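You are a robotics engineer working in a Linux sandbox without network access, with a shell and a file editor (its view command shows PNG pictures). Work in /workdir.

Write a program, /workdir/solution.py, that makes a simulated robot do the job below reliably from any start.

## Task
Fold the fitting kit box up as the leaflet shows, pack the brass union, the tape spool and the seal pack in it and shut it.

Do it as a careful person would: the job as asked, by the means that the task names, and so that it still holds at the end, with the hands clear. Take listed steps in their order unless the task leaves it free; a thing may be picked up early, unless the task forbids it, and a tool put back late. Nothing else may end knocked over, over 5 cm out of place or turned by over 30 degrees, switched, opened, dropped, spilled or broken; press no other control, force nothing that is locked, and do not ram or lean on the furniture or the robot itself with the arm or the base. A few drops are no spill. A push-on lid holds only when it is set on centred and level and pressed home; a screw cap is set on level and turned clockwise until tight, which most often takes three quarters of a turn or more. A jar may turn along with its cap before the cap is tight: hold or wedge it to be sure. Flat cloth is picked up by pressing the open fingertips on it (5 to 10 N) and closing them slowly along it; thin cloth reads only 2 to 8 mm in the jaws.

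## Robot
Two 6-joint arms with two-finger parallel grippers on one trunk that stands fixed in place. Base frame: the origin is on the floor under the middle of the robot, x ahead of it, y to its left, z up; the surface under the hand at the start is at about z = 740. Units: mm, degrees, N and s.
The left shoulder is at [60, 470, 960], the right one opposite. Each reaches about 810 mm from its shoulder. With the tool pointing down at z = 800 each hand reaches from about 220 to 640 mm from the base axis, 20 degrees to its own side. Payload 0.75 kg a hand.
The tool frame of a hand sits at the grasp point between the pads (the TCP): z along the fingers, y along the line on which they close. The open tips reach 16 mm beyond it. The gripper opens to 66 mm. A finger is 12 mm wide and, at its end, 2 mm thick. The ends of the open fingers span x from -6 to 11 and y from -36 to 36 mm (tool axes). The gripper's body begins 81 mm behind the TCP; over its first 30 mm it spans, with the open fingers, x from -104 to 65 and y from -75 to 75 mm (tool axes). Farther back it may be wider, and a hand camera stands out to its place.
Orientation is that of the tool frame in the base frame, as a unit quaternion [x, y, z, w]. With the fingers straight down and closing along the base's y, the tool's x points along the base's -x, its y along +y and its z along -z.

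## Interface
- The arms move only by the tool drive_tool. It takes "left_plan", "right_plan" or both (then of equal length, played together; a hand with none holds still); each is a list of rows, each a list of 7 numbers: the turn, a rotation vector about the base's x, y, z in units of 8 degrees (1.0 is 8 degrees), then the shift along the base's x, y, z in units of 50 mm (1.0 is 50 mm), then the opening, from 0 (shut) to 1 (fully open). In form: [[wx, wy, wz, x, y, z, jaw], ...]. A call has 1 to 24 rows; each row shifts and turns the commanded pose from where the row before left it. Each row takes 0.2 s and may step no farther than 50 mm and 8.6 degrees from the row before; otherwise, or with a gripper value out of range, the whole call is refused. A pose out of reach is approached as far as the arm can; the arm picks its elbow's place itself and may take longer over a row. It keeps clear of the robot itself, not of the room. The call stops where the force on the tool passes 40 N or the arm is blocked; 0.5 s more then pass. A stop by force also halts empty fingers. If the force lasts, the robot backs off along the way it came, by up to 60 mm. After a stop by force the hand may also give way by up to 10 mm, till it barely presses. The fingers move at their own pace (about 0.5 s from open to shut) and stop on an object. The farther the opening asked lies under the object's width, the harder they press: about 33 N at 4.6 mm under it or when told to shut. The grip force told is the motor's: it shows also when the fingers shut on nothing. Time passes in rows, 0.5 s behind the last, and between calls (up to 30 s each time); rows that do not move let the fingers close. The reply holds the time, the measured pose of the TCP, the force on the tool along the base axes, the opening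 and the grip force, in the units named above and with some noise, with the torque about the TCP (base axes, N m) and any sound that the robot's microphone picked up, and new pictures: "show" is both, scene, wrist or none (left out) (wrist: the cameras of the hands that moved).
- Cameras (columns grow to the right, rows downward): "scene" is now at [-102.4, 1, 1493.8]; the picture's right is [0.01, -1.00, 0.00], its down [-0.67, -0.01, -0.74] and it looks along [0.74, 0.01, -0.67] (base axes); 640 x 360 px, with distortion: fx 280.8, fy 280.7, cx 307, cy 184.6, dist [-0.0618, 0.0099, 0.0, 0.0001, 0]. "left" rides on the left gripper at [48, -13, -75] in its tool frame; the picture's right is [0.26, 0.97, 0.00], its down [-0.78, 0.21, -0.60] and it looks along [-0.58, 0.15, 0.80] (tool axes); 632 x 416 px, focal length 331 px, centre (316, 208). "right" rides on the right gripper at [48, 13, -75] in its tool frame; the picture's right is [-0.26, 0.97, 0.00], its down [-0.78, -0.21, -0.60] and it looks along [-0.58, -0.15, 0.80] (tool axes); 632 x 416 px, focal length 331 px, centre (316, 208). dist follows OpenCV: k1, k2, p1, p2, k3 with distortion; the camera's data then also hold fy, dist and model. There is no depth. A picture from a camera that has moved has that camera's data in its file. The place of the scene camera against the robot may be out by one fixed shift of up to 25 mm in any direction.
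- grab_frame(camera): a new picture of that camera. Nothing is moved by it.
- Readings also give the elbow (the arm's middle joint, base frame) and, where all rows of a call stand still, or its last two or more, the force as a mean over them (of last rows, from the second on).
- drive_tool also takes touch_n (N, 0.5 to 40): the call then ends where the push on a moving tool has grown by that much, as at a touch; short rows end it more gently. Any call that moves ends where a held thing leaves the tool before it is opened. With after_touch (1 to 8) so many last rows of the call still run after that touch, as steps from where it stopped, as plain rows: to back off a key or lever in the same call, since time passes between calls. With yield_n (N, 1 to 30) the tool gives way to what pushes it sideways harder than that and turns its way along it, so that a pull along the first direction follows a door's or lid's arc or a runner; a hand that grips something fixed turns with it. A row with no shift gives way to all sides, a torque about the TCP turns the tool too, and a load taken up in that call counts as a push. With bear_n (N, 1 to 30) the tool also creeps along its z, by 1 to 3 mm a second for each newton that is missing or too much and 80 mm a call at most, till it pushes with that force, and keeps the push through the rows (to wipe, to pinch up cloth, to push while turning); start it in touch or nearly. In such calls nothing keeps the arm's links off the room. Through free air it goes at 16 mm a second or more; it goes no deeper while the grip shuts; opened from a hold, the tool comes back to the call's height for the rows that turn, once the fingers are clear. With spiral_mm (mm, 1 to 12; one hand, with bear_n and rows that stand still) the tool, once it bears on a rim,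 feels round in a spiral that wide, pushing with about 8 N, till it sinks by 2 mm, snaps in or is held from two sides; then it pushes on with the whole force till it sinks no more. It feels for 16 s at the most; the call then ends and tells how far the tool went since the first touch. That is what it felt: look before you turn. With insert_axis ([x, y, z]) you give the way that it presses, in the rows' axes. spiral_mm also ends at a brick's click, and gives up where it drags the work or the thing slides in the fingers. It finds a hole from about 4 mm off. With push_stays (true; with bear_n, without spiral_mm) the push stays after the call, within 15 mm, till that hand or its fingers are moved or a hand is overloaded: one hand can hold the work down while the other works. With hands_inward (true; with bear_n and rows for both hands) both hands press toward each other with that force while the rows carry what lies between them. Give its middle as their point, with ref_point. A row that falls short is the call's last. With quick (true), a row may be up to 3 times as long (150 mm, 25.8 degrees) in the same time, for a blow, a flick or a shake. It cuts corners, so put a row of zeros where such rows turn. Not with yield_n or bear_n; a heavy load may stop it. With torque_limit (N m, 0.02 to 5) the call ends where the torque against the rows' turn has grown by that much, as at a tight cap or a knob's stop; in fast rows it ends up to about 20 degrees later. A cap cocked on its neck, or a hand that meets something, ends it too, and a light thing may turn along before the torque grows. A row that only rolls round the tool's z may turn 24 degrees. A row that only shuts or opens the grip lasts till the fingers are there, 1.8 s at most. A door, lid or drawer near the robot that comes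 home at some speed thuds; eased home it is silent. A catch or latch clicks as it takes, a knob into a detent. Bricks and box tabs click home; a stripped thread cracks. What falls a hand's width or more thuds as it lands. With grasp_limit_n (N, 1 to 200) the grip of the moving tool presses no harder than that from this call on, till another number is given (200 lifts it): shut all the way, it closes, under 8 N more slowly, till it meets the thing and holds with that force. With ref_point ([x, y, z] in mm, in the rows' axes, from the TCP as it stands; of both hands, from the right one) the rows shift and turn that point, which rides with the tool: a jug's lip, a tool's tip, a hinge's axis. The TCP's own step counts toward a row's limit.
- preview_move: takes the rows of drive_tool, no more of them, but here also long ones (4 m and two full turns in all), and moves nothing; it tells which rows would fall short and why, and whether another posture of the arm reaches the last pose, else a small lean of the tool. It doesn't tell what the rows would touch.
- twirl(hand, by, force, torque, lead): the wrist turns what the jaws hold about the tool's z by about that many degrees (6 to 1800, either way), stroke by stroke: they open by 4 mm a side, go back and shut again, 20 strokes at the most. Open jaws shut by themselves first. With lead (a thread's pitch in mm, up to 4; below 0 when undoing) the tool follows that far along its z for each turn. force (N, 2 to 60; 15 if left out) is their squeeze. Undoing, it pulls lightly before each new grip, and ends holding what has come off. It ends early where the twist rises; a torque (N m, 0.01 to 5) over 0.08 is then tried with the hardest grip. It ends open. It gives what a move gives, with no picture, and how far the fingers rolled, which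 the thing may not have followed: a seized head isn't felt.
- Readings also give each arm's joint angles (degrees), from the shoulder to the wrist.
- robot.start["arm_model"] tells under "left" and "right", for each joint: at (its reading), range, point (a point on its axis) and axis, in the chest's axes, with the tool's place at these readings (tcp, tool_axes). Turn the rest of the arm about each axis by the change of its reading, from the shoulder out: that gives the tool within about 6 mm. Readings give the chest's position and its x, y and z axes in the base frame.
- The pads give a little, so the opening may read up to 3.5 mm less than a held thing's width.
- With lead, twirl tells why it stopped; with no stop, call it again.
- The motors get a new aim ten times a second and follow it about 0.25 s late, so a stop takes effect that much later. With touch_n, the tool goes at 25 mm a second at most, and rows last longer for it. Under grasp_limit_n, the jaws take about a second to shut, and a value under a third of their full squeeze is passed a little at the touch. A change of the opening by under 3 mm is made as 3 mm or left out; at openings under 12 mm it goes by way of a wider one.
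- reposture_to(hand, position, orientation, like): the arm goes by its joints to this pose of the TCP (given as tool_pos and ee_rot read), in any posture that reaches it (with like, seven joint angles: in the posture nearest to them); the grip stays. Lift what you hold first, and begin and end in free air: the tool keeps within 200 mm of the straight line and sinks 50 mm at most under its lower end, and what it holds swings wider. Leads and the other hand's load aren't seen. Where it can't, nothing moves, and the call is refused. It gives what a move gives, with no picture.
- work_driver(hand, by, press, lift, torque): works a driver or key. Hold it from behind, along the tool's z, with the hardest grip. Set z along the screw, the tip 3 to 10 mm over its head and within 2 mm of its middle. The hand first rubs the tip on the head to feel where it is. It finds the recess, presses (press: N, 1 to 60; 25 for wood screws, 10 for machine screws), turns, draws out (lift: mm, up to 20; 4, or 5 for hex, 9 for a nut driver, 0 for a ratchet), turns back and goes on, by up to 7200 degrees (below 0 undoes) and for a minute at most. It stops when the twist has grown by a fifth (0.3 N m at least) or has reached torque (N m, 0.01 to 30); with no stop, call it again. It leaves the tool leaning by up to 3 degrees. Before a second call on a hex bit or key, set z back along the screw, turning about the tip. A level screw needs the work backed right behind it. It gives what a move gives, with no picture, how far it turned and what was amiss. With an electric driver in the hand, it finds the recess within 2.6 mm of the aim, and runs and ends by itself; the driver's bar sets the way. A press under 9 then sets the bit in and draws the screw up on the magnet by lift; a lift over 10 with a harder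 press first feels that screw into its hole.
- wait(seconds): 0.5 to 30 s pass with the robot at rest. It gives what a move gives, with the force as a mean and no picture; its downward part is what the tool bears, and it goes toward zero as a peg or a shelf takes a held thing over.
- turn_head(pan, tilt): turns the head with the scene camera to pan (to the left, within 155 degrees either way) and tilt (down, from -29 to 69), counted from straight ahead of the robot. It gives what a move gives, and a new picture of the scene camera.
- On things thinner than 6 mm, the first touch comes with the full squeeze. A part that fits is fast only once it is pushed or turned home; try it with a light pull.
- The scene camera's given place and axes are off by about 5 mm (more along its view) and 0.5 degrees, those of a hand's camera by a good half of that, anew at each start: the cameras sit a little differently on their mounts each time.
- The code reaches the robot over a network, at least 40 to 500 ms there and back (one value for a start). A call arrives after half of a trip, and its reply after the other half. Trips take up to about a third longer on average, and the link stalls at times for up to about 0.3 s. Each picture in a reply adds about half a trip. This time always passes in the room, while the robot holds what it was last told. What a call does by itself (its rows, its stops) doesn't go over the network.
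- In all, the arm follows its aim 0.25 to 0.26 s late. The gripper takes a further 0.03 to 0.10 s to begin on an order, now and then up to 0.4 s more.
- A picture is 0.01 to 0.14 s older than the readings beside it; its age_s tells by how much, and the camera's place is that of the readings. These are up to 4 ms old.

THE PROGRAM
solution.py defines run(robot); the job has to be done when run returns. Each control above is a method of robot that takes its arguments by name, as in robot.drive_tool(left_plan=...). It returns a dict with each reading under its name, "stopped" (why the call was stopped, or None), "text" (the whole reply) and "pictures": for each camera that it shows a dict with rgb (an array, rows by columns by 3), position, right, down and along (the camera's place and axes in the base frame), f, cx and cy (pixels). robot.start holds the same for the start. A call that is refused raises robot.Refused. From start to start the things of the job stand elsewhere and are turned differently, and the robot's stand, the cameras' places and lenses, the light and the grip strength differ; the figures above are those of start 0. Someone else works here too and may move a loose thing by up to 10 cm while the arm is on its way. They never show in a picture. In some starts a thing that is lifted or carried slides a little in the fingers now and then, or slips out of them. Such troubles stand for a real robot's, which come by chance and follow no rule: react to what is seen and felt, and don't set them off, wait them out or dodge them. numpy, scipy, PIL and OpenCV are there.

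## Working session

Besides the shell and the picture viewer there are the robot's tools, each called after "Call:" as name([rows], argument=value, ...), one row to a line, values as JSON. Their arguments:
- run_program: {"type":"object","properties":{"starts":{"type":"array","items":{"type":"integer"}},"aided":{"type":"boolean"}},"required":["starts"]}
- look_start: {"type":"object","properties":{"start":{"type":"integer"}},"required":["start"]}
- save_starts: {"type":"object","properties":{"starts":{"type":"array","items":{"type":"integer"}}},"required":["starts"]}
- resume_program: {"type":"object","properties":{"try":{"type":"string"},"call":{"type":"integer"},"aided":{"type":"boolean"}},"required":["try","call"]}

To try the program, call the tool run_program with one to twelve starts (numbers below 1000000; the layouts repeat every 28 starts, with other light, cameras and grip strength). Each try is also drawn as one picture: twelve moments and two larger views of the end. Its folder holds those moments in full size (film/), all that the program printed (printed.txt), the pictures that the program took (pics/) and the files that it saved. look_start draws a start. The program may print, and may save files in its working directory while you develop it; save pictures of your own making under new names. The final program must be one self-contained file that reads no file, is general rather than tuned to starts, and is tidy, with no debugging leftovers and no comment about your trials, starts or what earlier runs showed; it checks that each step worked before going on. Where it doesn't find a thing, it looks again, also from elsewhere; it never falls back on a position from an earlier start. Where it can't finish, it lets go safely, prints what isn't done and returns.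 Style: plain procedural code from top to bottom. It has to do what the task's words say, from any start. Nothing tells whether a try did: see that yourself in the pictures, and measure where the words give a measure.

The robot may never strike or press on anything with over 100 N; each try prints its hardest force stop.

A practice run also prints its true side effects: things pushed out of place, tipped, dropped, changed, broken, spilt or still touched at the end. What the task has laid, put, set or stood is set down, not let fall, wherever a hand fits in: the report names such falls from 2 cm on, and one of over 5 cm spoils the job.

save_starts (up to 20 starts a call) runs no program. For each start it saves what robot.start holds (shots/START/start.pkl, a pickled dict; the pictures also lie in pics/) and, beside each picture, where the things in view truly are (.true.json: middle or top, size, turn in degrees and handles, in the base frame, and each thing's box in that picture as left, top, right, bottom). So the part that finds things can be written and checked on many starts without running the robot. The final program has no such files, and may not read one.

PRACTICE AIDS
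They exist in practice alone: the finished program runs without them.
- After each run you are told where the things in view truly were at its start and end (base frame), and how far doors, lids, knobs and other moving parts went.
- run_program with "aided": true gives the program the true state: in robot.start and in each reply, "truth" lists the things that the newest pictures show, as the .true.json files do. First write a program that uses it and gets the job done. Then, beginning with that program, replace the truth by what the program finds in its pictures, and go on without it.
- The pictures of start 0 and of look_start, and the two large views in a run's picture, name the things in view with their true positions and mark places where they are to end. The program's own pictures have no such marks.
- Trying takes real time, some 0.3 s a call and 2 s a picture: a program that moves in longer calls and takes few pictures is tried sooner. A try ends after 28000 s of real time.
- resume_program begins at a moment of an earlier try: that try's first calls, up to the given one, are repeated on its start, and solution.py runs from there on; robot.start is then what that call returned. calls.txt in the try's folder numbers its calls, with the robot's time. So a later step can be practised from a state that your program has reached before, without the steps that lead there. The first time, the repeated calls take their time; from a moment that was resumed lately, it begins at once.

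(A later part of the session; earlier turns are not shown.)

```bash
cd /workdir; cat src/d_find.py src/g_shut.py
```

```text
# ---------------------------------------------------------------- finding the box and the parts

# For each part: the height of its pattern, half its length, its width between the jaws.
PARTS = {'brass union': (9, 19, 38), 'tape spool': (18, 26, 52), 'seal pack': (22, 37, 42)}
COLOUR_WEIGHT = dict(brass=1, white=.75, blue=.25)  # bright light washes the blue out
GOOD_MATCH = .5
BENCH = GRID[:, abs(GRID[0, :, 1]) < 600]
HEAD_POSES = ((0, 52), (20, 45), (-20, 45), (0, 62))


def colour_maps(shot):
    red, green, blue = np.moveaxis(shot['rgb'], 2, 0) / np.maximum(shot['light'], .45)
    yellow = green - blue - .55 * np.maximum(red - green, .3)  # tells brass from card in the shade
    maps = dict(brass=(yellow - .22) / .1, blue=(blue - red - .1) / .25,
                white=(shot['light'] - 1.06) / .2 * (abs(red - blue + .06) < .2))
    return {colour: np.float32(image.clip(0, 1) * shot['clear']) for colour, image in maps.items()}


def part_pattern(name, yaw, mm):
    """Where the part shows which colour from above, and the field in which it shows nothing else of these colours."""
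    reach = int((PARTS[name][1] + 10) / mm) * mm
    x, y = np.moveaxis(make_grid(0, 0, reach, reach, mm)[..., :2] @ rz(yaw)[:2, :2], 2, 0)
    radius, label = np.hypot(x, y), (abs(x) < 31) & (abs(y) < 21)
    if name == 'brass union':
        return dict(brass=radius < 19), radius < 29
    if name == 'tape spool':
        ring = (radius > 13.5) & (radius < 23)
        return dict(blue=(radius < 30) & ~ring, white=ring - 2.5 * (radius < 9.5)), radius < 36
    return dict(blue=label & (y > 5), white=label & (y <= 5)), (abs(x) < 39) & (abs(y) < 29)


def match_part(shot, name, grid):
    """The best match of the part on the grid: its score from 0 to 1, x, y and yaw."""
    mm, best, yaws = grid[1, 0, 0] - grid[0, 0, 0], (0, 0, 0, 0), [0]
    views = {colour: top_view(shot, image, grid + PARTS[name][0] * Z) for colour, image in colour_maps(shot).items()}
    if name == 'seal pack':  # it has a yaw, and the colours of the spool
        yaws, spool = np.arange(0, 360, 3 * mm), match_part(shot, 'tape spool', grid)
        if spool[0] > GOOD_MATCH:
            views['white'][np.linalg.norm(grid[..., :2] - spool[1:3], axis=2) < 30] = 0
    for yaw in yaws:
        (pattern, surround), scores = part_pattern(name, yaw, mm), 1
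        for colour, field in pattern.items():
            energy = cv2.filter2D(views[colour] ** 2 + .01, -1, np.float32(surround)) * (field > 0).sum()
            likeness = cv2.filter2D(views[colour], -1, np.float32(field)) / np.sqrt(energy)
            scores = scores * likeness.clip(0) ** COLOUR_WEIGHT[colour]
        _, score, _, (column, row) = cv2.minMaxLoc(scores)
        best = max(best, (score, *grid[row, column, :2], yaw))
    return best


def turn_head(pan, tilt):
    read(LINK['robot'].turn_head(pan=pan * LINK['mirror'][1, 1], tilt=tilt))


def find_blank():
    """The blank's outline is much the same from either end, so both ways round are fitted."""
    for pose in HEAD_POSES:
        turn_head(*pose)
        shot, fits = shoot('scene'), {}
        for first in (90, 270):
            start_estimate()
            search_box(shot, range(first, first + 180, 4))
            share = fit(shot)
            fits[share] = dict(EST)
        if max(fits) > .65:
            EST.update(fits[max(fits)])
            LINK['head'] = pose
            return
    raise RuntimeError('the box is not in sight')


def find_part(name):
    """The part's x, y and yaw, as the scene camera shows them."""
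    score, *found = match_part(shoot('scene'), name, BENCH)
    for pose in HEAD_POSES:
        if score > GOOD_MATCH:
            break
        park(*SIDE)
        turn_head(*pose)
        score, *found = match_part(shoot('scene'), name, BENCH)
        turn_head(*LINK['head'])
    if score <= GOOD_MATCH:
        raise RuntimeError(f'the {name} is not in sight')
    return np.array(found)


def other_parts(name):
    """Where the scene camera shows the other parts."""
    shot = shoot('scene')
    matches = {other: match_part(shot, other, BENCH) for other in PARTS if other != name}
    return [np.array(match[1:3]) for other, match in matches.items() if match[0] > GOOD_MATCH]


def find_below(hand, name, near):
    """The part's x, y and yaw, as the hand's camera shows them."""
    score, *found = match_part(shoot(hand), name, make_grid(*near[:2], 130, 130, 1))
    if score <= GOOD_MATCH:
        raise RuntimeError(f'the {name} is not where it was seen')
    return np.array(found)


def seen_in_hand(hand, name):
    """Where the hand's camera sees the part's colour between the fingers."""
    shot = shoot(hand)
    column, row = project(shot, shot['eye'], shot['view'], np.array([0, 0, 10.0]))
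    rows, columns = np.indices(shot['clear'].shape)
    return colour_maps(shot)['brass' if name == 'brass union' else 'blue'][np.hypot(columns - column, rows - row) < 120]


def expect(name, value, spread=4):
    """Note the angle at which a hinge should be now; the next look corrects it."""
    assume(HINGE[name], value, spread)


def scan_hinges(shots, names):
    """Set hinges to the angles at which the box best covers the card in the shots."""
    index, state, scores = [HINGE[name] for name in names], EST['state'].copy(), {}
    choices = [[value for value in angle(name) + np.arange(-130, 131, 5) if -4 < value < 100] for name in names]
    for values in itertools.product(*choices):
        state[index] = values
        covered = sum((draw_box(shot, state) * shot['card']).sum() / shot['area'] for shot in shots)
        scores[values] = covered - 3 * abs(state - EST['state']).sum()
    assume(index, max(scores, key=scores.get), 5)


def search_again():
    """Look for the box where it was and all over the table, also with the head turned."""
    state, cover = EST['state'], EST['cover']
    for pose in (LINK['head'], *HEAD_POSES):
        turn_head(*pose)
        shot = shoot('scene')
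        for anywhere in (False, True):
            EST.update(state=state.copy(), cover=cover.copy())
            if anywhere:
                search_box(shot, state[2] + np.arange(-44, 45, 4))
            if fit(shot) > .55:
                LINK['head'] = pose
                return
    EST.update(state=state, cover=cover)
    turn_head(*LINK['head'])
    raise RuntimeError('the box is not in sight, or not in the shape it should have')


def look(*cameras, moved=4, hinges=()):
    """Bring the estimate of the box up to date and lay the working frame on it.  Returns how far it had moved."""
    before = EST['state'][POSE].copy()
    EST['cover'][POSE, POSE] += np.diag([moved, moved, moved / 2]) ** 2
    shots = [shoot(camera) for camera in cameras]
    for first in range(len(hinges)):
        scan_hinges(shots, hinges[first:first + 2])
    if max([fit(shot) for shot in shots]) <= .5:
        search_again()
    work_at(*EST['state'][POSE])
    return np.linalg.norm((EST['state'][POSE] - before) * [1, 1, 2])


def calibrate(hand):
    """Learn the errors of an arm and its camera from several views of the blank."""
    s = SIDE[hand]
    x, y = EST['state'][:2]
    target = np.array([min(x, 410), max(s * y + 60, 110) * s, 0])
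    work_at(0, 0, 0)
    for number, (tilt, roll) in enumerate(((0, 0), (5, -100), (30, 90), (25, 165))):
        axes = tool(-70 * s, tilt, roll * s)
        place = target - 190 * axes @ ARM[hand]['mount'][1][:, 2]
        if solve(hand, place, axes) is not None:
            swing(hand, place, axes, 1)
            go(2)
            shot = shoot(hand)
            if number == 0:
                fit(shot, finger_edges)
            fit(shot)
    park(hand)


# ---------------------------------------------------------------- packing and shutting

SLOTS = np.array([(30, -28), (-32, -28), (30, 36), (-32, 36)])  # clear of the wings and the flap


def lies_well(name, found):
    """Whether the part lies in the box with room for the wings and the flap round it."""
    x, y = on_box(found)
    reach = np.full(2, PARTS[name][1]) if name != 'seal pack' else abs(rz(found[2] - EST['state'][2])[:2, :2]) @ [31, 21]
    return abs(x) + reach[0] < 71 and y - reach[1] > -64 and y + reach[1] < 80


def pack(name, slots):
    """Set the part down in a free slot of the box, unless it is seen to lie there.  Returns whether it was."""
    look('scene')
    found = find_part(name)
    if name in slots and lies_well(name, found):
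        return True
    hand = hand_for(found)
    if lean_for(hand, found)[1] > 10 and not in_tray(found):
        move_aside(name)
        return False
    others = [on_box(other) for other in other_parts(name)] + [slots[other] for other in slots if other != name]
    near = from_base(*shoulder(hand))[:2]
    ranked = sorted(SLOTS, key=lambda slot: np.linalg.norm(slot - near) / 100
                    - min([52] + [np.linalg.norm(slot - other) for other in others]))
    height = pick(name, found)
    look('scene')
    axes, over = tool(90 * SIDE[hand], 0, 0), height + (75 if hand == 'left' else 200)
    rise(hand, over)
    if not in_tray(found):
        line(hand, np.r_[ranked[0][0], -150 if hand == 'left' else 220, over], axes)
    for slot in ranked:
        for _ in range(2):
            line(hand, np.r_[slot, height + 75], axes)
            go(2)
            if look('scene') < 10:
                break
        if put_down(hand, np.r_[slot, height + 3] + (tip_at(hand, 'aim') - tip_at(hand)) * [1, 1, 0]):
            slots[name] = slot
            rise(hand, 100 if hand == 'left' else 200)
            park(hand)
            return False
    raise RuntimeError(f'there is no room for the {name}')


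def behind_lid(tilt):
    return tool(-90, tilt, 90)


def on_lid(back, bend, reach):
    """A point on the outside of the lid, and the direction in which to push there."""
    along, inward = lid_axes(back + bend)
    return BACK_HINGE + 51 * lid_axes(back)[0] + reach * along - 1.5 * inward, inward


def straddle(bend, force, brace, back=90, rows=1):
    """One finger of the right hand pushes the lid down, the other one keeps the back wall up."""
    (place, inward), lean = on_lid(90, bend, 57), rx(back - 90)
    tilt = np.degrees(np.arccos((83 - place[1]) / 66)) + 90 - back
    place = BACK_HINGE + lean @ (place - BACK_HINGE) - 66 * np.radians(max(tilt - 80, 0)) * Y
    line('right', place, behind_lid(min(tilt, 80)), jaw=1, force=lean @ (force * inward - brace * Y),
         mm=99, deg=99, rows=rows)


def is_shut():
    look('scene', moved=8)
    look('scene', moved=2, hinges=['back', 'lid', 'flap'])
    return angle('back') + angle('lid') > 170 and angle('flap') > 40


def lower_lid():
    """Stand up the back wall and bend the lid till the wings are in the box, while the left hand braces the front."""
    slope, first = lid_slope(), 50
    line('right', tip=(3.5, -33 * np.sign(behind_lid(0)[1, 1]), 16))
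    if angle('lid') < 15:
        line('right', on_lid(slope - 14, 0, 134)[0] + 60 * Y, behind_lid(78))
        line('right', on_lid(slope - 8, 0, 134)[0])
        go()
        for back in np.linspace(slope, 90, 7):
            place, inward = on_lid(back, 0, np.interp(back, [slope, 90], [134, 100]))
            line('right', place, force=1.5 * inward, mm=20)
        first = 66
    else:
        line('right', np.array([0, 175, 102]), behind_lid(80), jaw=1)
    line('left', force=1.5 * Y, rows=6)
    go()
    straddle(45, 1.5, 0, first, rows=8)
    go(1)
    for back in range(first + 2, 91, 2):
        straddle(45, 4.5, 0, back, rows=2)
        line('left', force=4 * Y, rows=2)
    go(1)
    straddle(62, 3.5, 0, rows=8)
    line('left', force=2 * Y, rows=8)
    go(1)


def shut_lid():
    """The right hand lowers the lid while the left one tucks the flap in behind the front wall."""
    brace, flap = tool(90, 50, 180), 48
    if angle('lid') > 30 and is_shut():
        return True
    if angle('lid') < 15 and not is_at(HOME, 25, 8):
        hold_tray()
        release_tray()
    hover({'left': ((0, -120, 110), brace, 1), 'right': ((0, 350, 220), behind_lid(60), 0)})
    line('left', np.array([0, -100, 44]))
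    line('left', np.array([0, -85, 42]), force=.5 * Y, mm=5)
    go()
    lower_lid()

    def on_flap(bend, flap, off=0):
        along, inward = lid_axes(90 + bend + flap)
        crease = on_lid(90, bend, 153)[0] + 1.5 * lid_axes(90 + bend)[1]
        return crease + 26 * along - inward * (1.5 + off + 5 * abs(brace[:, 0] @ inward)), inward

    line('left', np.array([0, -125, 60]), force=0 * Y)
    line('left', np.array([0, -120, 125]))
    line('left', on_flap(62, flap, 10)[0])
    straddle(62, 3, 0)
    go(1)
    for t in np.linspace(0, 1, 11):
        (place, inward), force = on_flap(62 + 6 * t, flap + (108 - flap) * t), min(2.5 * t, 1) * 6
        line('left', place, force=force * inward, mm=99)
        straddle(62 + 6 * t, 3 * (1 - t), force * inward[1])
    go(1)
    for t in np.linspace(0, 1, 6)[1:]:
        place, inward = on_flap(68 + 11 * t, 108 - 8 * t)
        line('left', place, force=6 * inward - Z, mm=99)
        straddle(68 + 11 * t, 3 * t, 6 * inward[1])
    go(1)
    for bend in (76, 79, 82):
        straddle(bend, 8, 5)
    go(1)
    line('left', force=0 * Y, rows=2)
    straddle(82, 8, 0)
    line('left', np.array([0, -110, 75]))
    line('left', np.array([0, -170, 130]))
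    go(1)
    for name in ('back', 'lid', 'flap'):
        expect(name, 90)
    for bend in (85, 88, 90):
        straddle(bend, 7, 0)
    go(2)
    wait(4)
    straddle(90, 0, 0)
    line('right', tip_at('right', 'aim') + [0, 20, 20])
    withdraw(*SIDE)
    return is_shut()
```

```bash
cd /workdir; cat src/e_parts.py src/h_run.py; tail -50 runs/075_start3002/calls.txt | cut -c1-200; ls runs/075_start3002/pics | tail -30
```

```text
# ---------------------------------------------------------------- handling the parts

HOME = np.array([385.0, 5, 184])  # where both hands reach all of the box


def on_box(place):
    """A place's x and y in the box frame."""
    return (place[..., :2] - EST['state'][:2]) @ rz(EST['state'][2])[:2, :2]


def in_tray(place):
    return angle('front') > 45 and (abs(on_box(place)) < 80).all()


def hand_for(place):
    return 'left' if place[1] > 0 or in_tray(place) else 'right'


def lean_for(hand, place):
    """The direction away from the shoulder, and how far the tool has to lean that way to reach the table there."""
    way = place[:2] - shoulder(hand)[:2]
    return heading(way), np.degrees(np.arcsin(np.clip((np.linalg.norm(way) - 572) / (HAND + 16), 0, .85)))


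def grasp_pose(name, found):
    """Place, tool axes and opening for a part.  In the tray the jaws close along the nearest wall."""
    outward, lean = lean_for(hand_for(found), found)
    inside = in_tray(found)
    if name == 'seal pack':
        yaw = found[2]
    else:
        yaw = EST['state'][2] + 90 * abs(on_box(found)).argmax() if inside else outward
    axes = tool(outward, lean, (outward - yaw + 90) % 180 - 90)
    beyond = 8 * np.tan(np.radians(lean)) * rz(outward) @ X
    jaw = min((PARTS[name][2] + 12) / 66, 1) if inside else 1
    return np.r_[found[:2], 5 + 3 * inside + 25 * abs(axes[2, 1])] + beyond, axes, jaw


def holds(hand):
    return ARM[hand]['grip'] == 0 and ARM[hand]['width'] > 12


def pick(name, found):
    """Look at the part from close by, grip it and lift it a little.  Returns the grip's height over the part's foot."""
    hand = hand_for(found)
    work_at(0, 0, 0)
    for _ in range(3):
        place, axes, _ = grasp_pose(name, found)
        swing(hand, place - 70 * axes[:, 2], axes, 1)
        go(3)
        before, found = found, find_below(hand, name, found)
        if hand_for(found) != hand:
            raise RuntimeError(f'the {name} has moved')
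        if np.linalg.norm((found - before)[:2]) < 15:
            break
    place, axes, jaw = grasp_pose(name, found)
    line(hand, place - (55 if in_tray(found) else 35) * axes[:, 2], axes, jaw, mm=15)
    go(2)
    if np.linalg.norm((find_below(hand, name, found) - found)[:2]) > 12:
        raise RuntimeError(f'the {name} has moved')
    lag = (tip_at(hand, 'aim') - tip_at(hand)) * [1, 1, .5]
    line(hand, place + lag, mm=10)
    go(1)
    line(hand, jaw=0, rows=5)
    go(2, grasp_limit_n=20)
    height, seen = tip_at(hand)[2] - 3 * in_tray(found), seen_in_hand(hand, name)
    rise(hand, place[2] + 18)
    go(1)
    if not holds(hand) or np.minimum(seen, seen_in_hand(hand, name)).sum() < .7 * seen.sum():
        raise RuntimeError(f'the {name} is not firmly in the hand')
    return height


def put_down(hand, place):
    """Lower the part till it stands, and let go of it unless something else is under it.  Returns whether it did."""
    line(hand, place + 12 * Z, mm=14)
    line(hand, place, force=-3 * Z, mm=4)
    go(2)
    if not holds(hand):
        raise RuntimeError('the part has slipped out of the hand')
    down = tip_at(hand)[2] < place[2] + 10
    if down:
        line(hand, jaw=min((ARM[hand]['width'] + 10) / 66, 1), force=0 * Z)
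        go(3, grasp_limit_n=200)
    rise(hand, place[2] + 72)
    return down


def let_go():
    """Stop pushing, set down and release what the hands hold, and take them away as they came."""
    forget_aims()
    for hand, arm in ARM.items():
        line(hand, rows=2, grip=arm['grip'])
    go(1)
    for hand, arm in ARM.items():
        while holds(hand) and tip_at(hand)[2] < tip_at(hand, 'aim')[2] + 5:
            line(hand, tip_at(hand, 'aim') - 8 * Z, grip=0)
            go()
        if arm['width'] > 1:
            line(hand, jaw=min((arm['width'] + 14) / 66, 1))
            go(2, grasp_limit_n=200)
    for hand in SIDE:
        place, axes = tip_pose(hand, 'aim')
        if place[2] < 200:
            line(hand, place - 60 * axes[:, 2], mm=15)
        rise(hand, 230 if hand == 'right' and angle('back') > 15 else 120)
    go()
    park(*SIDE)


def first_pose():
    """Where the blank lies for its near side wall: far enough out that there is table in front of that wall."""
    return np.r_[np.clip(EST['state'][0], HOME[0], 455), HOME[1:]]


def room_to_work():
    """For each point of the grid, its distance from where the blank and the hands will pass."""
    taken = (abs(GRID[..., 0] - HOME[0]) < 50) & (abs(GRID[..., 1] + 20) < 370)
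    for pose in np.r_[np.linspace(EST['state'][POSE], first_pose(), 8), [HOME]]:
        local = (GRID[..., :2] - pose[:2]) @ rz(pose[2])[:2, :2]
        taken |= (abs(local - [0, 69]) < [133, 260]).all(2)
    return GRID_MM * cv2.distanceTransform(np.uint8(~taken), cv2.DIST_L2, 5)


def move_aside(name):
    """Move the part if it is in the way or hard to reach.  Returns whether it could be left where it was."""
    found, room = find_part(name), room_to_work()
    hand, distance = hand_for(found), np.linalg.norm(GRID[..., :2] - found[:2], axis=2)
    if room.flat[distance.argmin()] > PARTS[name][1] + 12 and lean_for(hand, found)[1] < 5:
        return True
    free = (room > 65) & (GRID[..., 0] > 350) & (GRID[..., 0] < 540) & (abs(GRID[..., 1] - 390 * SIDE[hand]) < 130)
    for other in other_parts(name):
        free &= np.linalg.norm(GRID[..., :2] - other, axis=2) > 100
    goal = GRID.reshape(-1, 3)[np.where(free, distance, np.inf).argmin()] - TABLE * Z
    height = pick(name, found)
    rise(hand, height + 35)
    for step in (0, 70, -70):
        line(hand, np.r_[goal[0] + step, goal[1], tip_at(hand, 'aim')[2]], mm=20)
        if put_down(hand, goal + [step, 0, height]):
            break
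    park(hand)
    return False


# ---------------------------------------------------------------- the job

def until_done(step, *arguments, hinges=(), tries=4):
    """Repeat a step till it says that it has worked.  After a mishap, let go and see what shape the box is in."""
    trouble = 'it did not come out right'
    for _ in range(tries):
        try:
            if step(*arguments):
                return
        except RuntimeError as error:
            trouble = str(error)
            let_go()
            look('scene', moved=15, hinges=hinges)
    raise RuntimeError(trouble)


def get_ready(robot):
    """Find the blank, settle which hand works at which end of it, and learn the errors of both arms."""
    reply = robot.start
    for mirrored in (False, True):
        start_estimate()
        connect(robot, reply, mirrored)
        note_mounts(robot.start)
        park(*SIDE)
        find_blank()
        reply = LINK['reply']
        if abs(EST['state'][2] - 180) <= 90:
            break
    for hand in SIDE:
        calibrate(hand)
    look('scene')


def clear_the_way():
    for name in PARTS:
        until_done(move_aside, name, tries=6)
    look('scene')


def fold_sides():
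    for m, pose in ((1, first_pose()), (-1, HOME.copy())):
        until_done(fold_side, ('side', m), pose, hinges=[('side', m)])


def fold_ears():
    for e in (-1, 1):
        for m in (1, -1):
            until_done(fold_ear, ('ear', m, e), hinges=[('ear', m, e)])


def fold_front_wall():
    LINK['clicks'] = 0
    until_done(fold_front, hinges=FRONT_WALLS, tries=6)


def fold_lid():
    until_done(raise_back, hinges=['back'])
    for m in (1, -1):
        until_done(fold_wing, ('wing', m), hinges=['back', ('wing', m)])
        until_done(crease_wing, ('wing', m), hinges=['back'])
    until_done(fold_flap, hinges=['back', 'flap'])
    release_tray()


def pack_parts():
    """The second round checks that no part has been pushed out of its place by a later one."""
    slots = {}
    for name in [*PARTS, *PARTS]:
        until_done(pack, name, slots, tries=7)


def shut_box():
    until_done(shut_lid, hinges=['back', 'lid'], tries=3)


def run(robot):
    stages = [('clearing room for the blank', clear_the_way), ('folding the sides up', fold_sides),
              ('folding the ears in', fold_ears), ('folding and locking the front wall', fold_front_wall),
              ('folding the back wall, the wings and the flap', fold_lid), ('packing the parts', pack_parts),
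              ('shutting the lid', shut_box)]
    try:
        get_ready(robot)
        while stages:
            stages[0][1]()
            stages.pop(0)
        print('The box is folded, packed and shut.')
    except (RuntimeError, robot.Refused) as error:
        print(f'Stopped, because {error}.  Not done: {"; ".join(what for what, _ in stages)}.')
        with contextlib.suppress(RuntimeError, robot.Refused):
            let_go()
339 778.6 s drive_tool
340 779.8 s drive_tool
341 781.0 s drive_tool
342 783.2 s drive_tool
343 787.9 s drive_tool
344 788.0 s grab_frame
345 788.5 s grab_frame
346 789.1 s grab_frame
347 790.4 s grab_frame
348 795.5 s drive_tool
349 795.6 s grab_frame
350 800.4 s drive_tool
351 800.5 s grab_frame
352 804.6 s drive_tool
353 806.1 s drive_tool
354 807.3 s drive_tool
355 809.3 s drive_tool
356 814.1 s drive_tool
357 814.3 s grab_frame
358 814.8 s grab_frame
359 815.3 s grab_frame
360 816.9 s grab_frame
361 822.0 s drive_tool
362 822.1 s grab_frame
363 826.3 s drive_tool
364 826.4 s grab_frame
365 830.7 s drive_tool
366 832.0 s drive_tool
367 833.2 s drive_tool
368 835.5 s drive_tool
369 840.3 s drive_tool
370 840.4 s grab_frame
371 840.9 s grab_frame
372 841.4 s grab_frame
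373 842.9 s grab_frame
374 848.0 s drive_tool
375 848.1 s grab_frame
376 852.7 s drive_tool
377 852.8 s grab_frame
378 857.0 s drive_tool
379 858.4 s drive_tool
380 859.6 s drive_tool
381 861.9 s drive_tool
382 866.7 s drive_tool
383 866.8 s grab_frame
384 868.4 s drive_tool
385 869.6 s drive_tool
386 870.9 s drive_tool
387 872.1 s drive_tool
388 873.5 s drive_tool
375_right.json
375_right.png
377_right.json
377_right.png
383_scene.json
383_scene.png
384_scene.json
384_scene.png
385_scene.json
385_scene.png
386_scene.json
386_scene.png
388_right.json
388_right.png
390_right.json
390_right.png
396_scene.json
396_scene.png
397_scene.json
397_scene.png
398_scene.json
398_scene.png
399_scene.json
399_scene.png
401_right.json
401_right.png
403_right.json
403_right.png
409_scene.json
409_scene.png
```

View /workdir/runs/075_start3002/film.png

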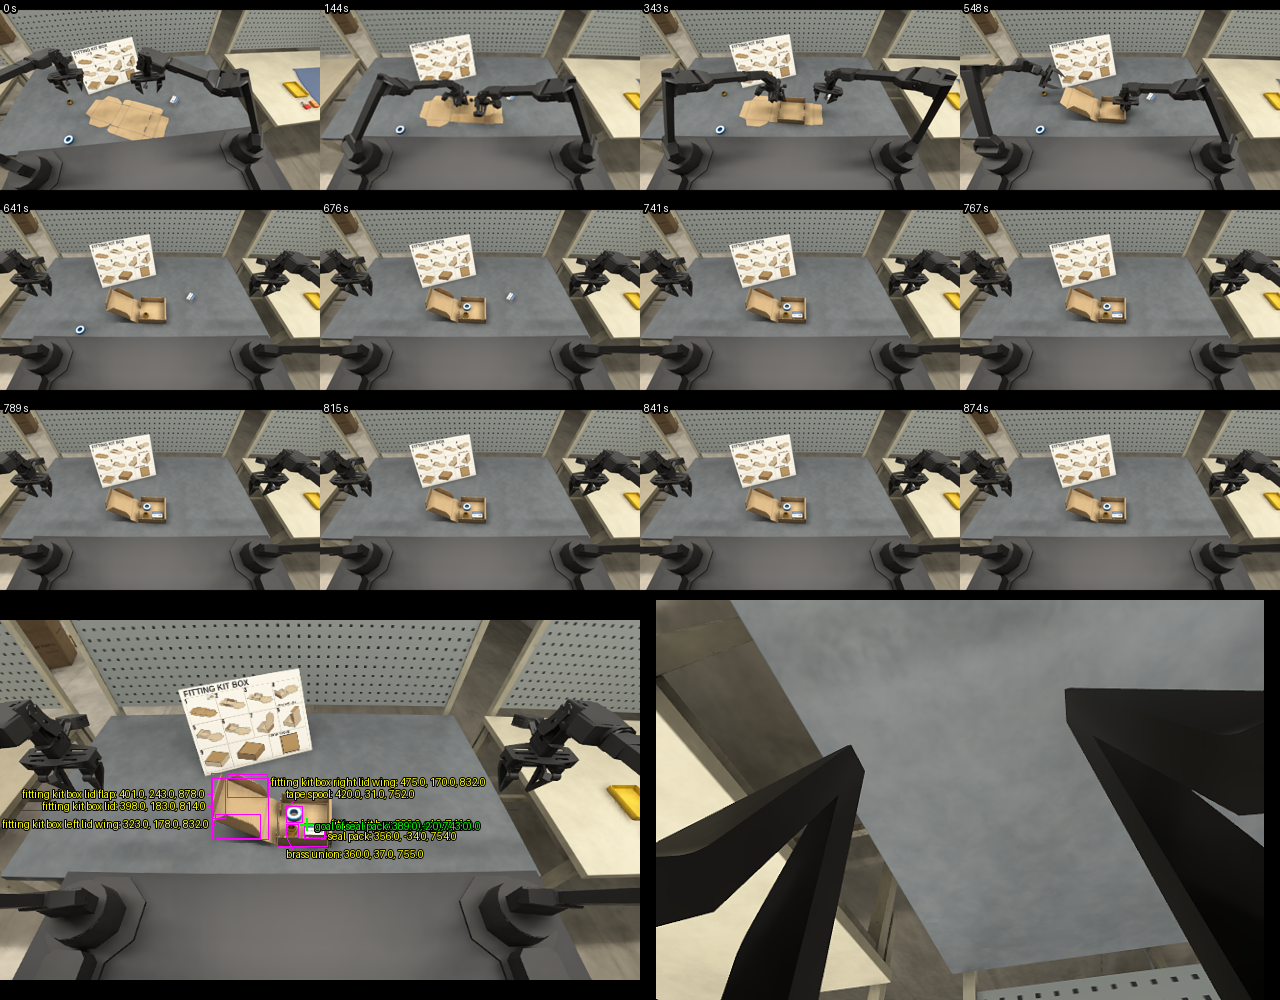

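```bash
cd /workdir; python3 -c "
from PIL import Image
ims=[Image.open('runs/075_start3002/pics/%s.png'%n).convert('RGB') for n in ('375_right','377_right')]
sc=Image.open('runs/075_start3002/pics/383_scene.png').convert('RGB').crop((200,140,358,244)).resize((632,416),Image.BICUBIC)
W=Image.new('RGB',(1264,832))
W.paste(ims[0],(0,0));W.paste(ims[1],(632,0));W.paste(sc,(0,416))
W.save('tmp/a.png')
"; ls runs/075_start3002/pics | grep png | awk -F_ '$1>250' | tr '\n' ' '; sed -n '270,340p' runs/075_start3002/calls.txt | awk '{printf "%s %s %s | ", $1,$2,$4}'
```

```text
253_scene.png 254_left.png 261_scene.png 262_left.png 270_scene.png 271_scene.png 272_scene.png 274_left.png 276_left.png 279_left.png 281_left.png 282_scene.png 285_scene.png 290_scene.png 291_scene.png 292_scene.png 293_scene.png 294_scene.png 296_left.png 298_left.png 301_left.png 303_left.png 304_scene.png 307_scene.png 312_scene.png 313_scene.png 314_scene.png 315_scene.png 316_scene.png 318_right.png 320_right.png 323_right.png 325_right.png 326_scene.png 329_scene.png 334_scene.png 335_scene.png 336_scene.png 338_right.png 340_right.png 346_scene.png 347_scene.png 348_scene.png 349_scene.png 351_right.png 353_right.png 359_scene.png 360_scene.png 361_scene.png 362_scene.png 364_right.png 370_scene.png 371_scene.png 372_scene.png 373_scene.png 375_right.png 377_right.png 383_scene.png 384_scene.png 385_scene.png 386_scene.png 388_right.png 390_right.png 396_scene.png 397_scene.png 398_scene.png 399_scene.png 401_right.png 403_right.png 409_scene.png 270 646.2 grab_frame | 271 648.0 drive_tool | 272 648.1 grab_frame | 273 649.9 drive_tool | 274 652.4 drive_tool | 275 652.5 grab_frame | 276 654.1 drive_tool | 277 654.2 grab_frame | 278 654.4 grab_frame | 279 660.3 drive_tool | 280 662.7 drive_tool | 281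 662.8 grab_frame | 282 666.1 drive_tool | 283 667.5 drive_tool | 284 672.9 drive_tool | 285 675.1 drive_tool | 286 675.2 grab_frame | 287 675.7 grab_frame | 288 676.0 grab_frame | 289 676.5 grab_frame | 290 677.9 grab_frame | 291 681.5 drive_tool | 292 681.6 grab_frame | 293 686.1 drive_tool | 294 686.2 grab_frame | 295 690.6 drive_tool | 296 693.7 drive_tool | 297 693.8 grab_frame | 298 695.4 drive_tool | 299 695.5 grab_frame | 300 695.8 grab_frame | 301 701.6 drive_tool | 302 704.0 drive_tool | 303 704.1 grab_frame | 304 707.0 drive_tool | 305 708.5 drive_tool | 306 713.9 drive_tool | 307 715.7 drive_tool | 308 715.8 grab_frame | 309 716.4 grab_frame | 310 717.8 grab_frame | 311 722.9 drive_tool | 312 723.0 grab_frame | 313 727.1 drive_tool | 314 727.2 grab_frame | 315 731.0 drive_tool | 316 732.4 drive_tool | 317 733.6 drive_tool | 318 735.7 drive_tool | 319 740.5 drive_tool | 320 740.6 grab_frame | 321 741.2 grab_frame | 322 741.7 grab_frame | 323 743.1 grab_frame | 324 748.2 drive_tool | 325 748.3 grab_frame | 326 752.5 drive_tool | 327 752.6 grab_frame | 328 756.9 drive_tool | 329 758.1 drive_tool | 330 759.3 drive_tool | 331 761.3 drive_tool | 332 766.2 drive_tool | 333 766.3 grab_frame | 334 766.8 grab_frame | 335 767.3 grab_frame | 336 768.7 grab_frame | 337 773.8 drive_tool | 338 773.9 grab_frame | 339 778.6 drive_tool | 340 779.8 drive_tool | 
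```

View /workdir/tmp/a.png

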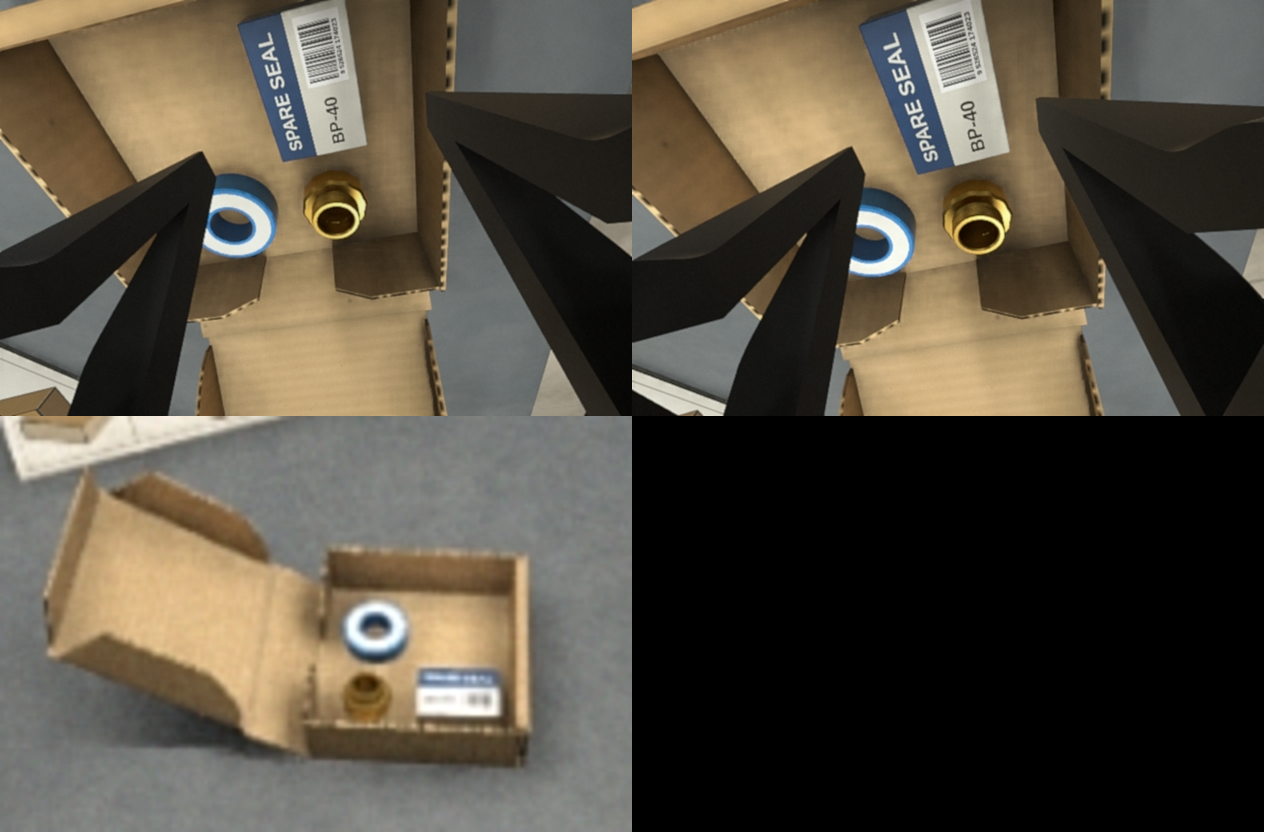

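```bash
cd /workdir; cat src/c_see.py
```

```text
# ---------------------------------------------------------------- the box as panels on hinges

def whole(half):
    return half + [(-x, y) for x, y in half[::-1]]


def make_panels():
    """For each panel: its parent, a point on its hinge, the way it lies from there, its outline when flat.

    m is 1 on the side near the robot and -1 on the far one; e is -1 at the front wall and 1 at the back wall.
    """
    panels = {
        'floor': (None, None, None, whole([(81.5, -81.5), (81.5, 81.5)])),
        'front': ('floor', (0, -81.5), -Y, whole([(83, -132.5), (83, -81.5)])),
        'top': ('front', (0, -132.5), -Y, whole([(78.7, -139.3), (79, -132.5)])),
        'inner': ('top', (0, -139.3), -Y, whole([(27.3, -188.4), (29.3, -191.4), (60.4, -191.4), (62.4, -188.4),
                                                 (75.8, -188.4), (78.7, -139.3)])),
        'back': ('floor', (0, 81.5), Y, whole([(81.6, 81.5), (81.6, 132.5)])),
        'lid': ('back', (0, 132.5), Y, whole([(77.8, 132.5), (77.8, 285.5)])),
        'flap': ('lid', (0, 285.5), Y, whole([(72.4, 285.5), (60.6, 329)]))}
    for m in (1, -1):
        panels['side', m] = ('floor', (m * 81.5, 0), m * X,
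                             [(m * x, y) for x, y in ((81.5, -78.8), (132.5, -78.8), (132.5, 78.8), (81.5, 78.8))])
        panels['wing', m] = ('lid', (m * 77, 0), m * X,
                             [(m * x, y) for x, y in ((77, 139), (87.3, 141.2), (99.4, 151.3), (110.6, 167.6),
                                                      (120.1, 186.3), (120.1, 262.7), (77, 279.8))])
        for e, end in ((-1, 138.1), (1, 136.6)):
            panels['ear', m, e] = (('side', m), (0, e * 78.1), e * Y,
                                   [(m * x, e * y) for x, y in ((85, 78.1), (130.7, 78.1), (130.7, end - 20.2),
                                                                (120.6, end), (85, end))])
    return panels


def make_rim():
    """Points along the edges of the panels: panel's number, place, outward direction."""
    rim = []
    for number, (_, _, _, outline) in enumerate(PANELS.values()):
        corners = np.c_[outline, np.full(len(outline), 1.5)]
        sense = np.sign(cv2.contourArea(np.float32(outline), True))
        for a, b in zip(corners, np.roll(corners, -1, 0)):
            length = np.linalg.norm(b - a)
            rim += [(number, a + (b - a) * t, sense * np.cross(b - a, Z) / length)
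                    for t in np.linspace(0, 1, int(length / 6) + 2)[1:-1]]
    return [np.array(column) for column in zip(*rim)]


PANELS = make_panels()
RIM_PANEL, RIM_POINT, RIM_OUT = make_rim()

# The state holds the box's x, y and yaw, its hinge angles, and the errors of joints, stands and cameras.
POSE = slice(0, 3)
HINGE = {name: 2 + number for number, name in enumerate(PANELS) if number}
JOINTS = {'left': slice(17, 23), 'right': slice(23, 29)}
STAND = {'left': slice(29, 35), 'right': slice(35, 41)}  # shift and turn, as for the cameras' mounts
MOUNT = {'left': slice(41, 47), 'right': slice(47, 53), 'scene': slice(53, 59)}
JITTER = slice(59, 66)  # errors of a single picture: shift, turn, and how far its blur widens the card


def start_estimate():
    spread = np.r_[50, 50, 20, [.3] * 14, [.5, .5, .5, 1.8, 1.8, 4] * 2, [5, 3, 1, .3, .3, .1] * 2,
                   [3, 3, 3, .4, .4, .4] * 2, 12, 12, 12, .5, .5, .5, [1] * 7]
    EST.update(state=np.zeros(len(spread)), cover=np.diag(spread ** 2))


def assume(where, value, spread):
    """Start afresh for some entries of the state."""
    index = np.atleast_1d(np.arange(len(EST['state']))[where])
    EST['state'][index] = value
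    EST['cover'][index] = 0
    EST['cover'][:, index] = 0
    EST['cover'][index, index] = np.square(spread)


def angle(name):
    return EST['state'][HINGE[name]]


def panel_frames(state):
    """Turns and shifts that take each panel from the flat blank to where it is."""
    frames = {'floor': (rz(state[2]), np.array([state[0], state[1], TABLE]))}
    for name, index in HINGE.items():
        parent, point, out, _ = PANELS[name]
        turn = rx(out[1] * state[index]) if out[1] else ry(-out[0] * state[index])
        axes, origin = frames[parent]
        point = np.array([*point, 1.5])
        frames[name] = (axes @ turn, origin + axes @ (point - turn @ point))
    return [np.array(column) for column in zip(*frames.values())]


# ---------------------------------------------------------------- pictures

def make_grid(x, y, half_x, half_y, mm):
    """Points on the table round x and y; rows run along x."""
    return np.dstack(np.meshgrid(x + np.arange(-half_x, half_x + .1, mm), y + np.arange(-half_y, half_y + .1, mm),
                                 TABLE, indexing='ij'))


GRID_MM = 3
GRID = make_grid(460, 0, 339, 660, GRID_MM)
# An open finger in tool axes: a hull round it, and its straight edges (from, to, outward, number of points).
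FINGER = np.array([(x, y, 19) for x in (-5, 12) for y in (30, 38)] + [(x, y, -52) for x in (-28, 30) for y in (33, 66)])
FINGER_EDGES = (((-1.45, 33, 16), (-14.74, 36.36, -24), -X, 12), ((-1.45, 33, 16), (8.56, 33, 16), Z, 5),
                ((8.56, 34.29, 16), (16.84, 50.77, -24), X + Y, 12))


def given_camera(picture):
    mirror = LINK['mirror']
    return mirror @ picture['position'], mirror @ np.array([picture['right'], picture['down'], picture['along']]).T


def note_mounts(start):
    """Where the hand cameras sit on their tools."""
    mirror = LINK['mirror']
    for hand in SIDE:
        name = real_name(hand)
        axes = mirror @ Rotation.from_quat(start[name + '_ee_rot']).as_matrix() @ mirror
        eye, view = given_camera(start['pictures'][name])
        ARM[hand]['mount'] = (axes.T @ (eye - mirror @ start[name + '_tool_pos']), axes.T @ view)


def camera_pose(shot, state):
    camera, jitter = shot['camera'], state[JITTER]
    fault = state[MOUNT[camera]]
    eye, view = shot['eye'] + fault[:3], shot['view'] @ turn_by(fault[3:])
    if camera in SIDE:
        place, axes = true_pose(camera, shot['joints'], state)
        eye, view = place + axes @ eye, axes @ view
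    return eye + jitter[:3], turn_by(jitter[3:6]) @ view


def project(shot, eye, view, points):
    seen = (points - eye) @ view
    flat = np.clip(seen[..., :2] / np.maximum(seen[..., 2:], 5), -2, 2)
    square = (flat ** 2).sum(-1, keepdims=True)
    return flat * (1 + shot['dist'][0] * square + shot['dist'][1] * square ** 2) * shot['f'] + shot['centre']


def sample(image, pixels, outside=0):
    return map_coordinates(image, [pixels[..., 1], pixels[..., 0]], order=1, cval=outside)


def top_view(shot, image, grid=GRID):
    """An image of the shot laid out on the grid."""
    pixels = project(shot, *camera_pose(shot, EST['state']), grid).astype(np.float32)
    return cv2.remap(image, pixels[..., 0], pixels[..., 1], cv2.INTER_LINEAR)


def table_colour(shot, rgb):
    """The colour of the bare table.  Each camera has its own cast, which its first and wide view tells."""
    colours = top_view(shot, rgb)[(GRID[..., 0] > 310) & (GRID[..., 0] < 700)]
    colours = colours[colours.min(1) > 40]
    warmth = colours[:, 0] / colours[:, 2]
    if shot['camera'] not in LINK['table']:
        LINK['table'][shot['camera']] = np.median(colours[warmth <= np.percentile(warmth, 20)], 0)
    first = LINK['table'][shot['camera']]
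    colours = colours[warmth < 1.2 * first[0] / first[2]]
    return np.median(colours, 0) if len(colours) > 100 else first


def develop(camera, picture):
    """A picture with its camera, its colours as shares of the table's, and where it shows card."""
    eye, view = given_camera(picture)
    shot = dict(camera=camera, eye=eye, view=view, f=picture['f'], dist=picture.get('dist', (0, 0)),
                centre=np.array([picture['cx'], picture['cy']]) - .5)
    rgb = cv2.GaussianBlur(picture['rgb'].astype(np.float32), (0, 0), .7)
    clear = np.ones(rgb.shape[:2], np.float32)
    if camera in SIDE:
        shot['eye'], shot['view'] = ARM[camera]['mount']
        axes = view @ shot['view'].T
        shot['joints'] = joints_for(camera, eye - axes @ shot['eye'], axes, ARM[camera]['read'])
        for side in (1, -1):
            corners = project(shot, shot['eye'], shot['view'], FINGER * [1, side, 1])
            cv2.fillConvexPoly(clear, cv2.convexHull(corners.astype(np.int32)), 0)
    table = table_colour(shot, rgb * clear[..., None])
    ceiling = 255 / table.max()  # overexposed white stays white, and overexposed card keeps only a little warmth
    rgb = np.minimum(rgb / table, ceiling)
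    warm, light = rgb[..., 0] - rgb[..., 2], rgb.mean(2)
    enough = np.where(rgb[..., 0] > .95 * ceiling, .07, np.maximum(.17 * light, .12))
    card = np.where(warm > enough, 1, np.where(light < .5, 0, -1))
    area = (shot['f'] / np.linalg.norm(eye - [*EST['state'][:2], TABLE])) ** 2  # pixels for each square mm at the box
    shot.update(rgb=rgb, warm=warm, light=light, clear=clear, card=clear * np.float32(card), area=area)
    return shot


def shoot(camera):
    name = real_name(camera)
    return develop(camera, LINK['robot'].grab_frame(camera=name)['pictures'][name])


def draw_box(shot, state):
    """The pixels that the box covers."""
    eye, view = camera_pose(shot, state)
    mask = np.zeros(shot['card'].shape, np.float32)
    for (_, _, _, outline), axes, origin in zip(PANELS.values(), *panel_frames(state)):
        corners = np.array([(x, y, z) for x, y in outline for z in (0, 3)]) @ axes.T + origin
        hull = cv2.convexHull((16 * project(shot, eye, view, corners)).astype(np.int32))
        cv2.fillConvexPoly(mask, hull, 1, shift=4)
    return mask


def edge_normals(pixels, along, out):
    normals = (along - pixels)[:, ::-1] * [1, -1]
    return normals * (np.sign(((out - pixels) * normals).sum(1)) / (np.linalg.norm(normals, axis=1) + 1e-9))[:, None]


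def rim_pixels(shot, state, panel, points):
    turns, shifts = panel_frames(state)
    return project(shot, *camera_pose(shot, state), np.einsum('nij,nj->ni', turns[panel], points) + shifts[panel])


def card_edges(shot, state):
    """The box's outline in the shot: its pixels for any state, their normals, and how well an edge there shows."""
    turns, shifts = panel_frames(state)
    turns, shifts = turns[RIM_PANEL], shifts[RIM_PANEL]
    to_eye = camera_pose(shot, state)[0] - shifts - np.einsum('nij,nj->ni', turns, RIM_POINT)
    distance = np.linalg.norm(to_eye, axis=1)
    facing = (to_eye * turns[:, :, 2]).sum(1) / distance
    points = RIM_POINT + 1.5 * np.sign(facing)[:, None] * Z
    pixels, along, out = (rim_pixels(shot, state, RIM_PANEL, points + d) for d in (0, np.cross(RIM_OUT, Z), RIM_OUT))
    normals = edge_normals(pixels, along, out)
    thickness = 3 * shot['f'] / distance[:, None] + 1.5
    chosen = ((abs(facing) > .15) & (sample(draw_box(shot, state), pixels + normals * thickness, 1) < .1)
              & (sample(shot['clear'], pixels) > .9))

    def contrast(profile, half):
        inside, beyond = profile('card', -half - 1), profile('card', half + thickness[chosen])
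        drop = profile('warm', -half) - profile('warm', half)
        return drop * (inside > .5) * (beyond < -.5), (inside != 0) & (beyond != 0)

    return lambda guess: rim_pixels(shot, guess, RIM_PANEL[chosen], points[chosen]), normals[chosen], contrast


def finger_edges(shot, state):
    """The same for the open fingers in their own camera's shot."""
    points, along, out = (np.array([np.multiply(v, [1, side, 1]) for side in (1, -1) for v in column]) for column in zip(
        *[(point, np.subtract(end, start), outward) for start, end, outward, count in FINGER_EDGES
          for point in np.linspace(start, end, count + 2)[1:-1]]))

    def pixels(guess, shift=0):
        fault = guess[MOUNT[shot['camera']]]
        return project(shot, shot['eye'] + fault[:3], shot['view'] @ turn_by(fault[3:]), points + shift)

    def contrast(profile, half):
        inside = profile('light', -half - 1)
        return (profile('light', half) - profile('light', -half)) * (inside > 0) * (inside < .7), inside > 0

    return pixels, edge_normals(pixels(state), pixels(state, along / 20), pixels(state, out)), contrast


def fit(shot, edges=card_edges):
    """Fit the estimate to edges in the shot.  Returns the share of them that agrees; a poor fit is not kept."""
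    assume(JITTER, 0, [.5] * 3 + [.1 if shot['camera'] in SIDE else .03] * 3 + [.4])
    prior, cover = EST['state'], EST['cover']
    state, knowledge, steps = prior.copy(), np.linalg.inv(cover), np.linspace(-1, 1, 41)
    for narrowing in (1, .8, .55, .35, .2, .1, .05, 0, 0):
        pixels, normals, contrast = edges(shot, state)
        if len(normals) < 30:
            return 0
        expected = pixels(state)
        slopes = np.array([((pixels(state + step) - expected) * normals).sum(1) + step[-1]
                           for step in .01 * np.eye(len(state))]).T / .01
        reach = np.clip(2.5 * narrowing * np.sqrt(((slopes @ cover) * slopes).sum(1)), 2.5, 60)
        offsets = reach[:, None] * steps

        def profile(image, shift):
            return sample(shot[image], expected[:, None] + normals[:, None] * (offsets + state[-1] + shift)[..., None])

        strength, in_view = contrast(profile, np.maximum(reach / 20, .8)[:, None])
        strength = strength * (1 - .4 * steps ** 2)
        miss, found = offsets[np.arange(len(offsets)), strength.argmax(1)], strength.max(1) > .07
        tolerance, change = np.maximum(reach / 4, .6), np.zeros(len(state))
        for _ in range(4):
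            weight = .3 * found / (tolerance ** 2 + (miss - slopes @ change) ** 2)
            gained = knowledge + slopes.T @ (slopes * weight[:, None])
            change = np.linalg.solve(gained, slopes.T @ (weight * miss) + knowledge @ (prior - state))
        state = state + change
    in_view = in_view[:, len(steps) // 2]
    share = (found & (abs(miss) < 1.2) & in_view).sum() / max(in_view.sum(), 30)
    if share > .5:
        state[JITTER] = 0
        EST.update(state=state, cover=np.linalg.inv(gained))
    return share


def search_box(shot, yaws):
    """Find the box anywhere on the table, as it is folded now, by matching its shape."""
    evidence, best = top_view(shot, shot['card']), (-np.inf,)
    for yaw in yaws:
        state = np.r_[420, 0, yaw, EST['state'][3:]]
        shape = top_view(shot, draw_box(shot, state))
        left, top, width, height = cv2.boundingRect(np.uint8(shape > .5))
        scores = cv2.matchTemplate(np.pad(evidence, 50), shape[top:top + height, left:left + width], cv2.TM_CCORR)
        _, score, _, (column, row) = cv2.minMaxLoc(scores)
        best = max(best, (score, 420 + GRID_MM * (row - 50 - top), GRID_MM * (column - 50 - left), yaw))
    assume(POSE, best[1:], [12, 12, 3])
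```

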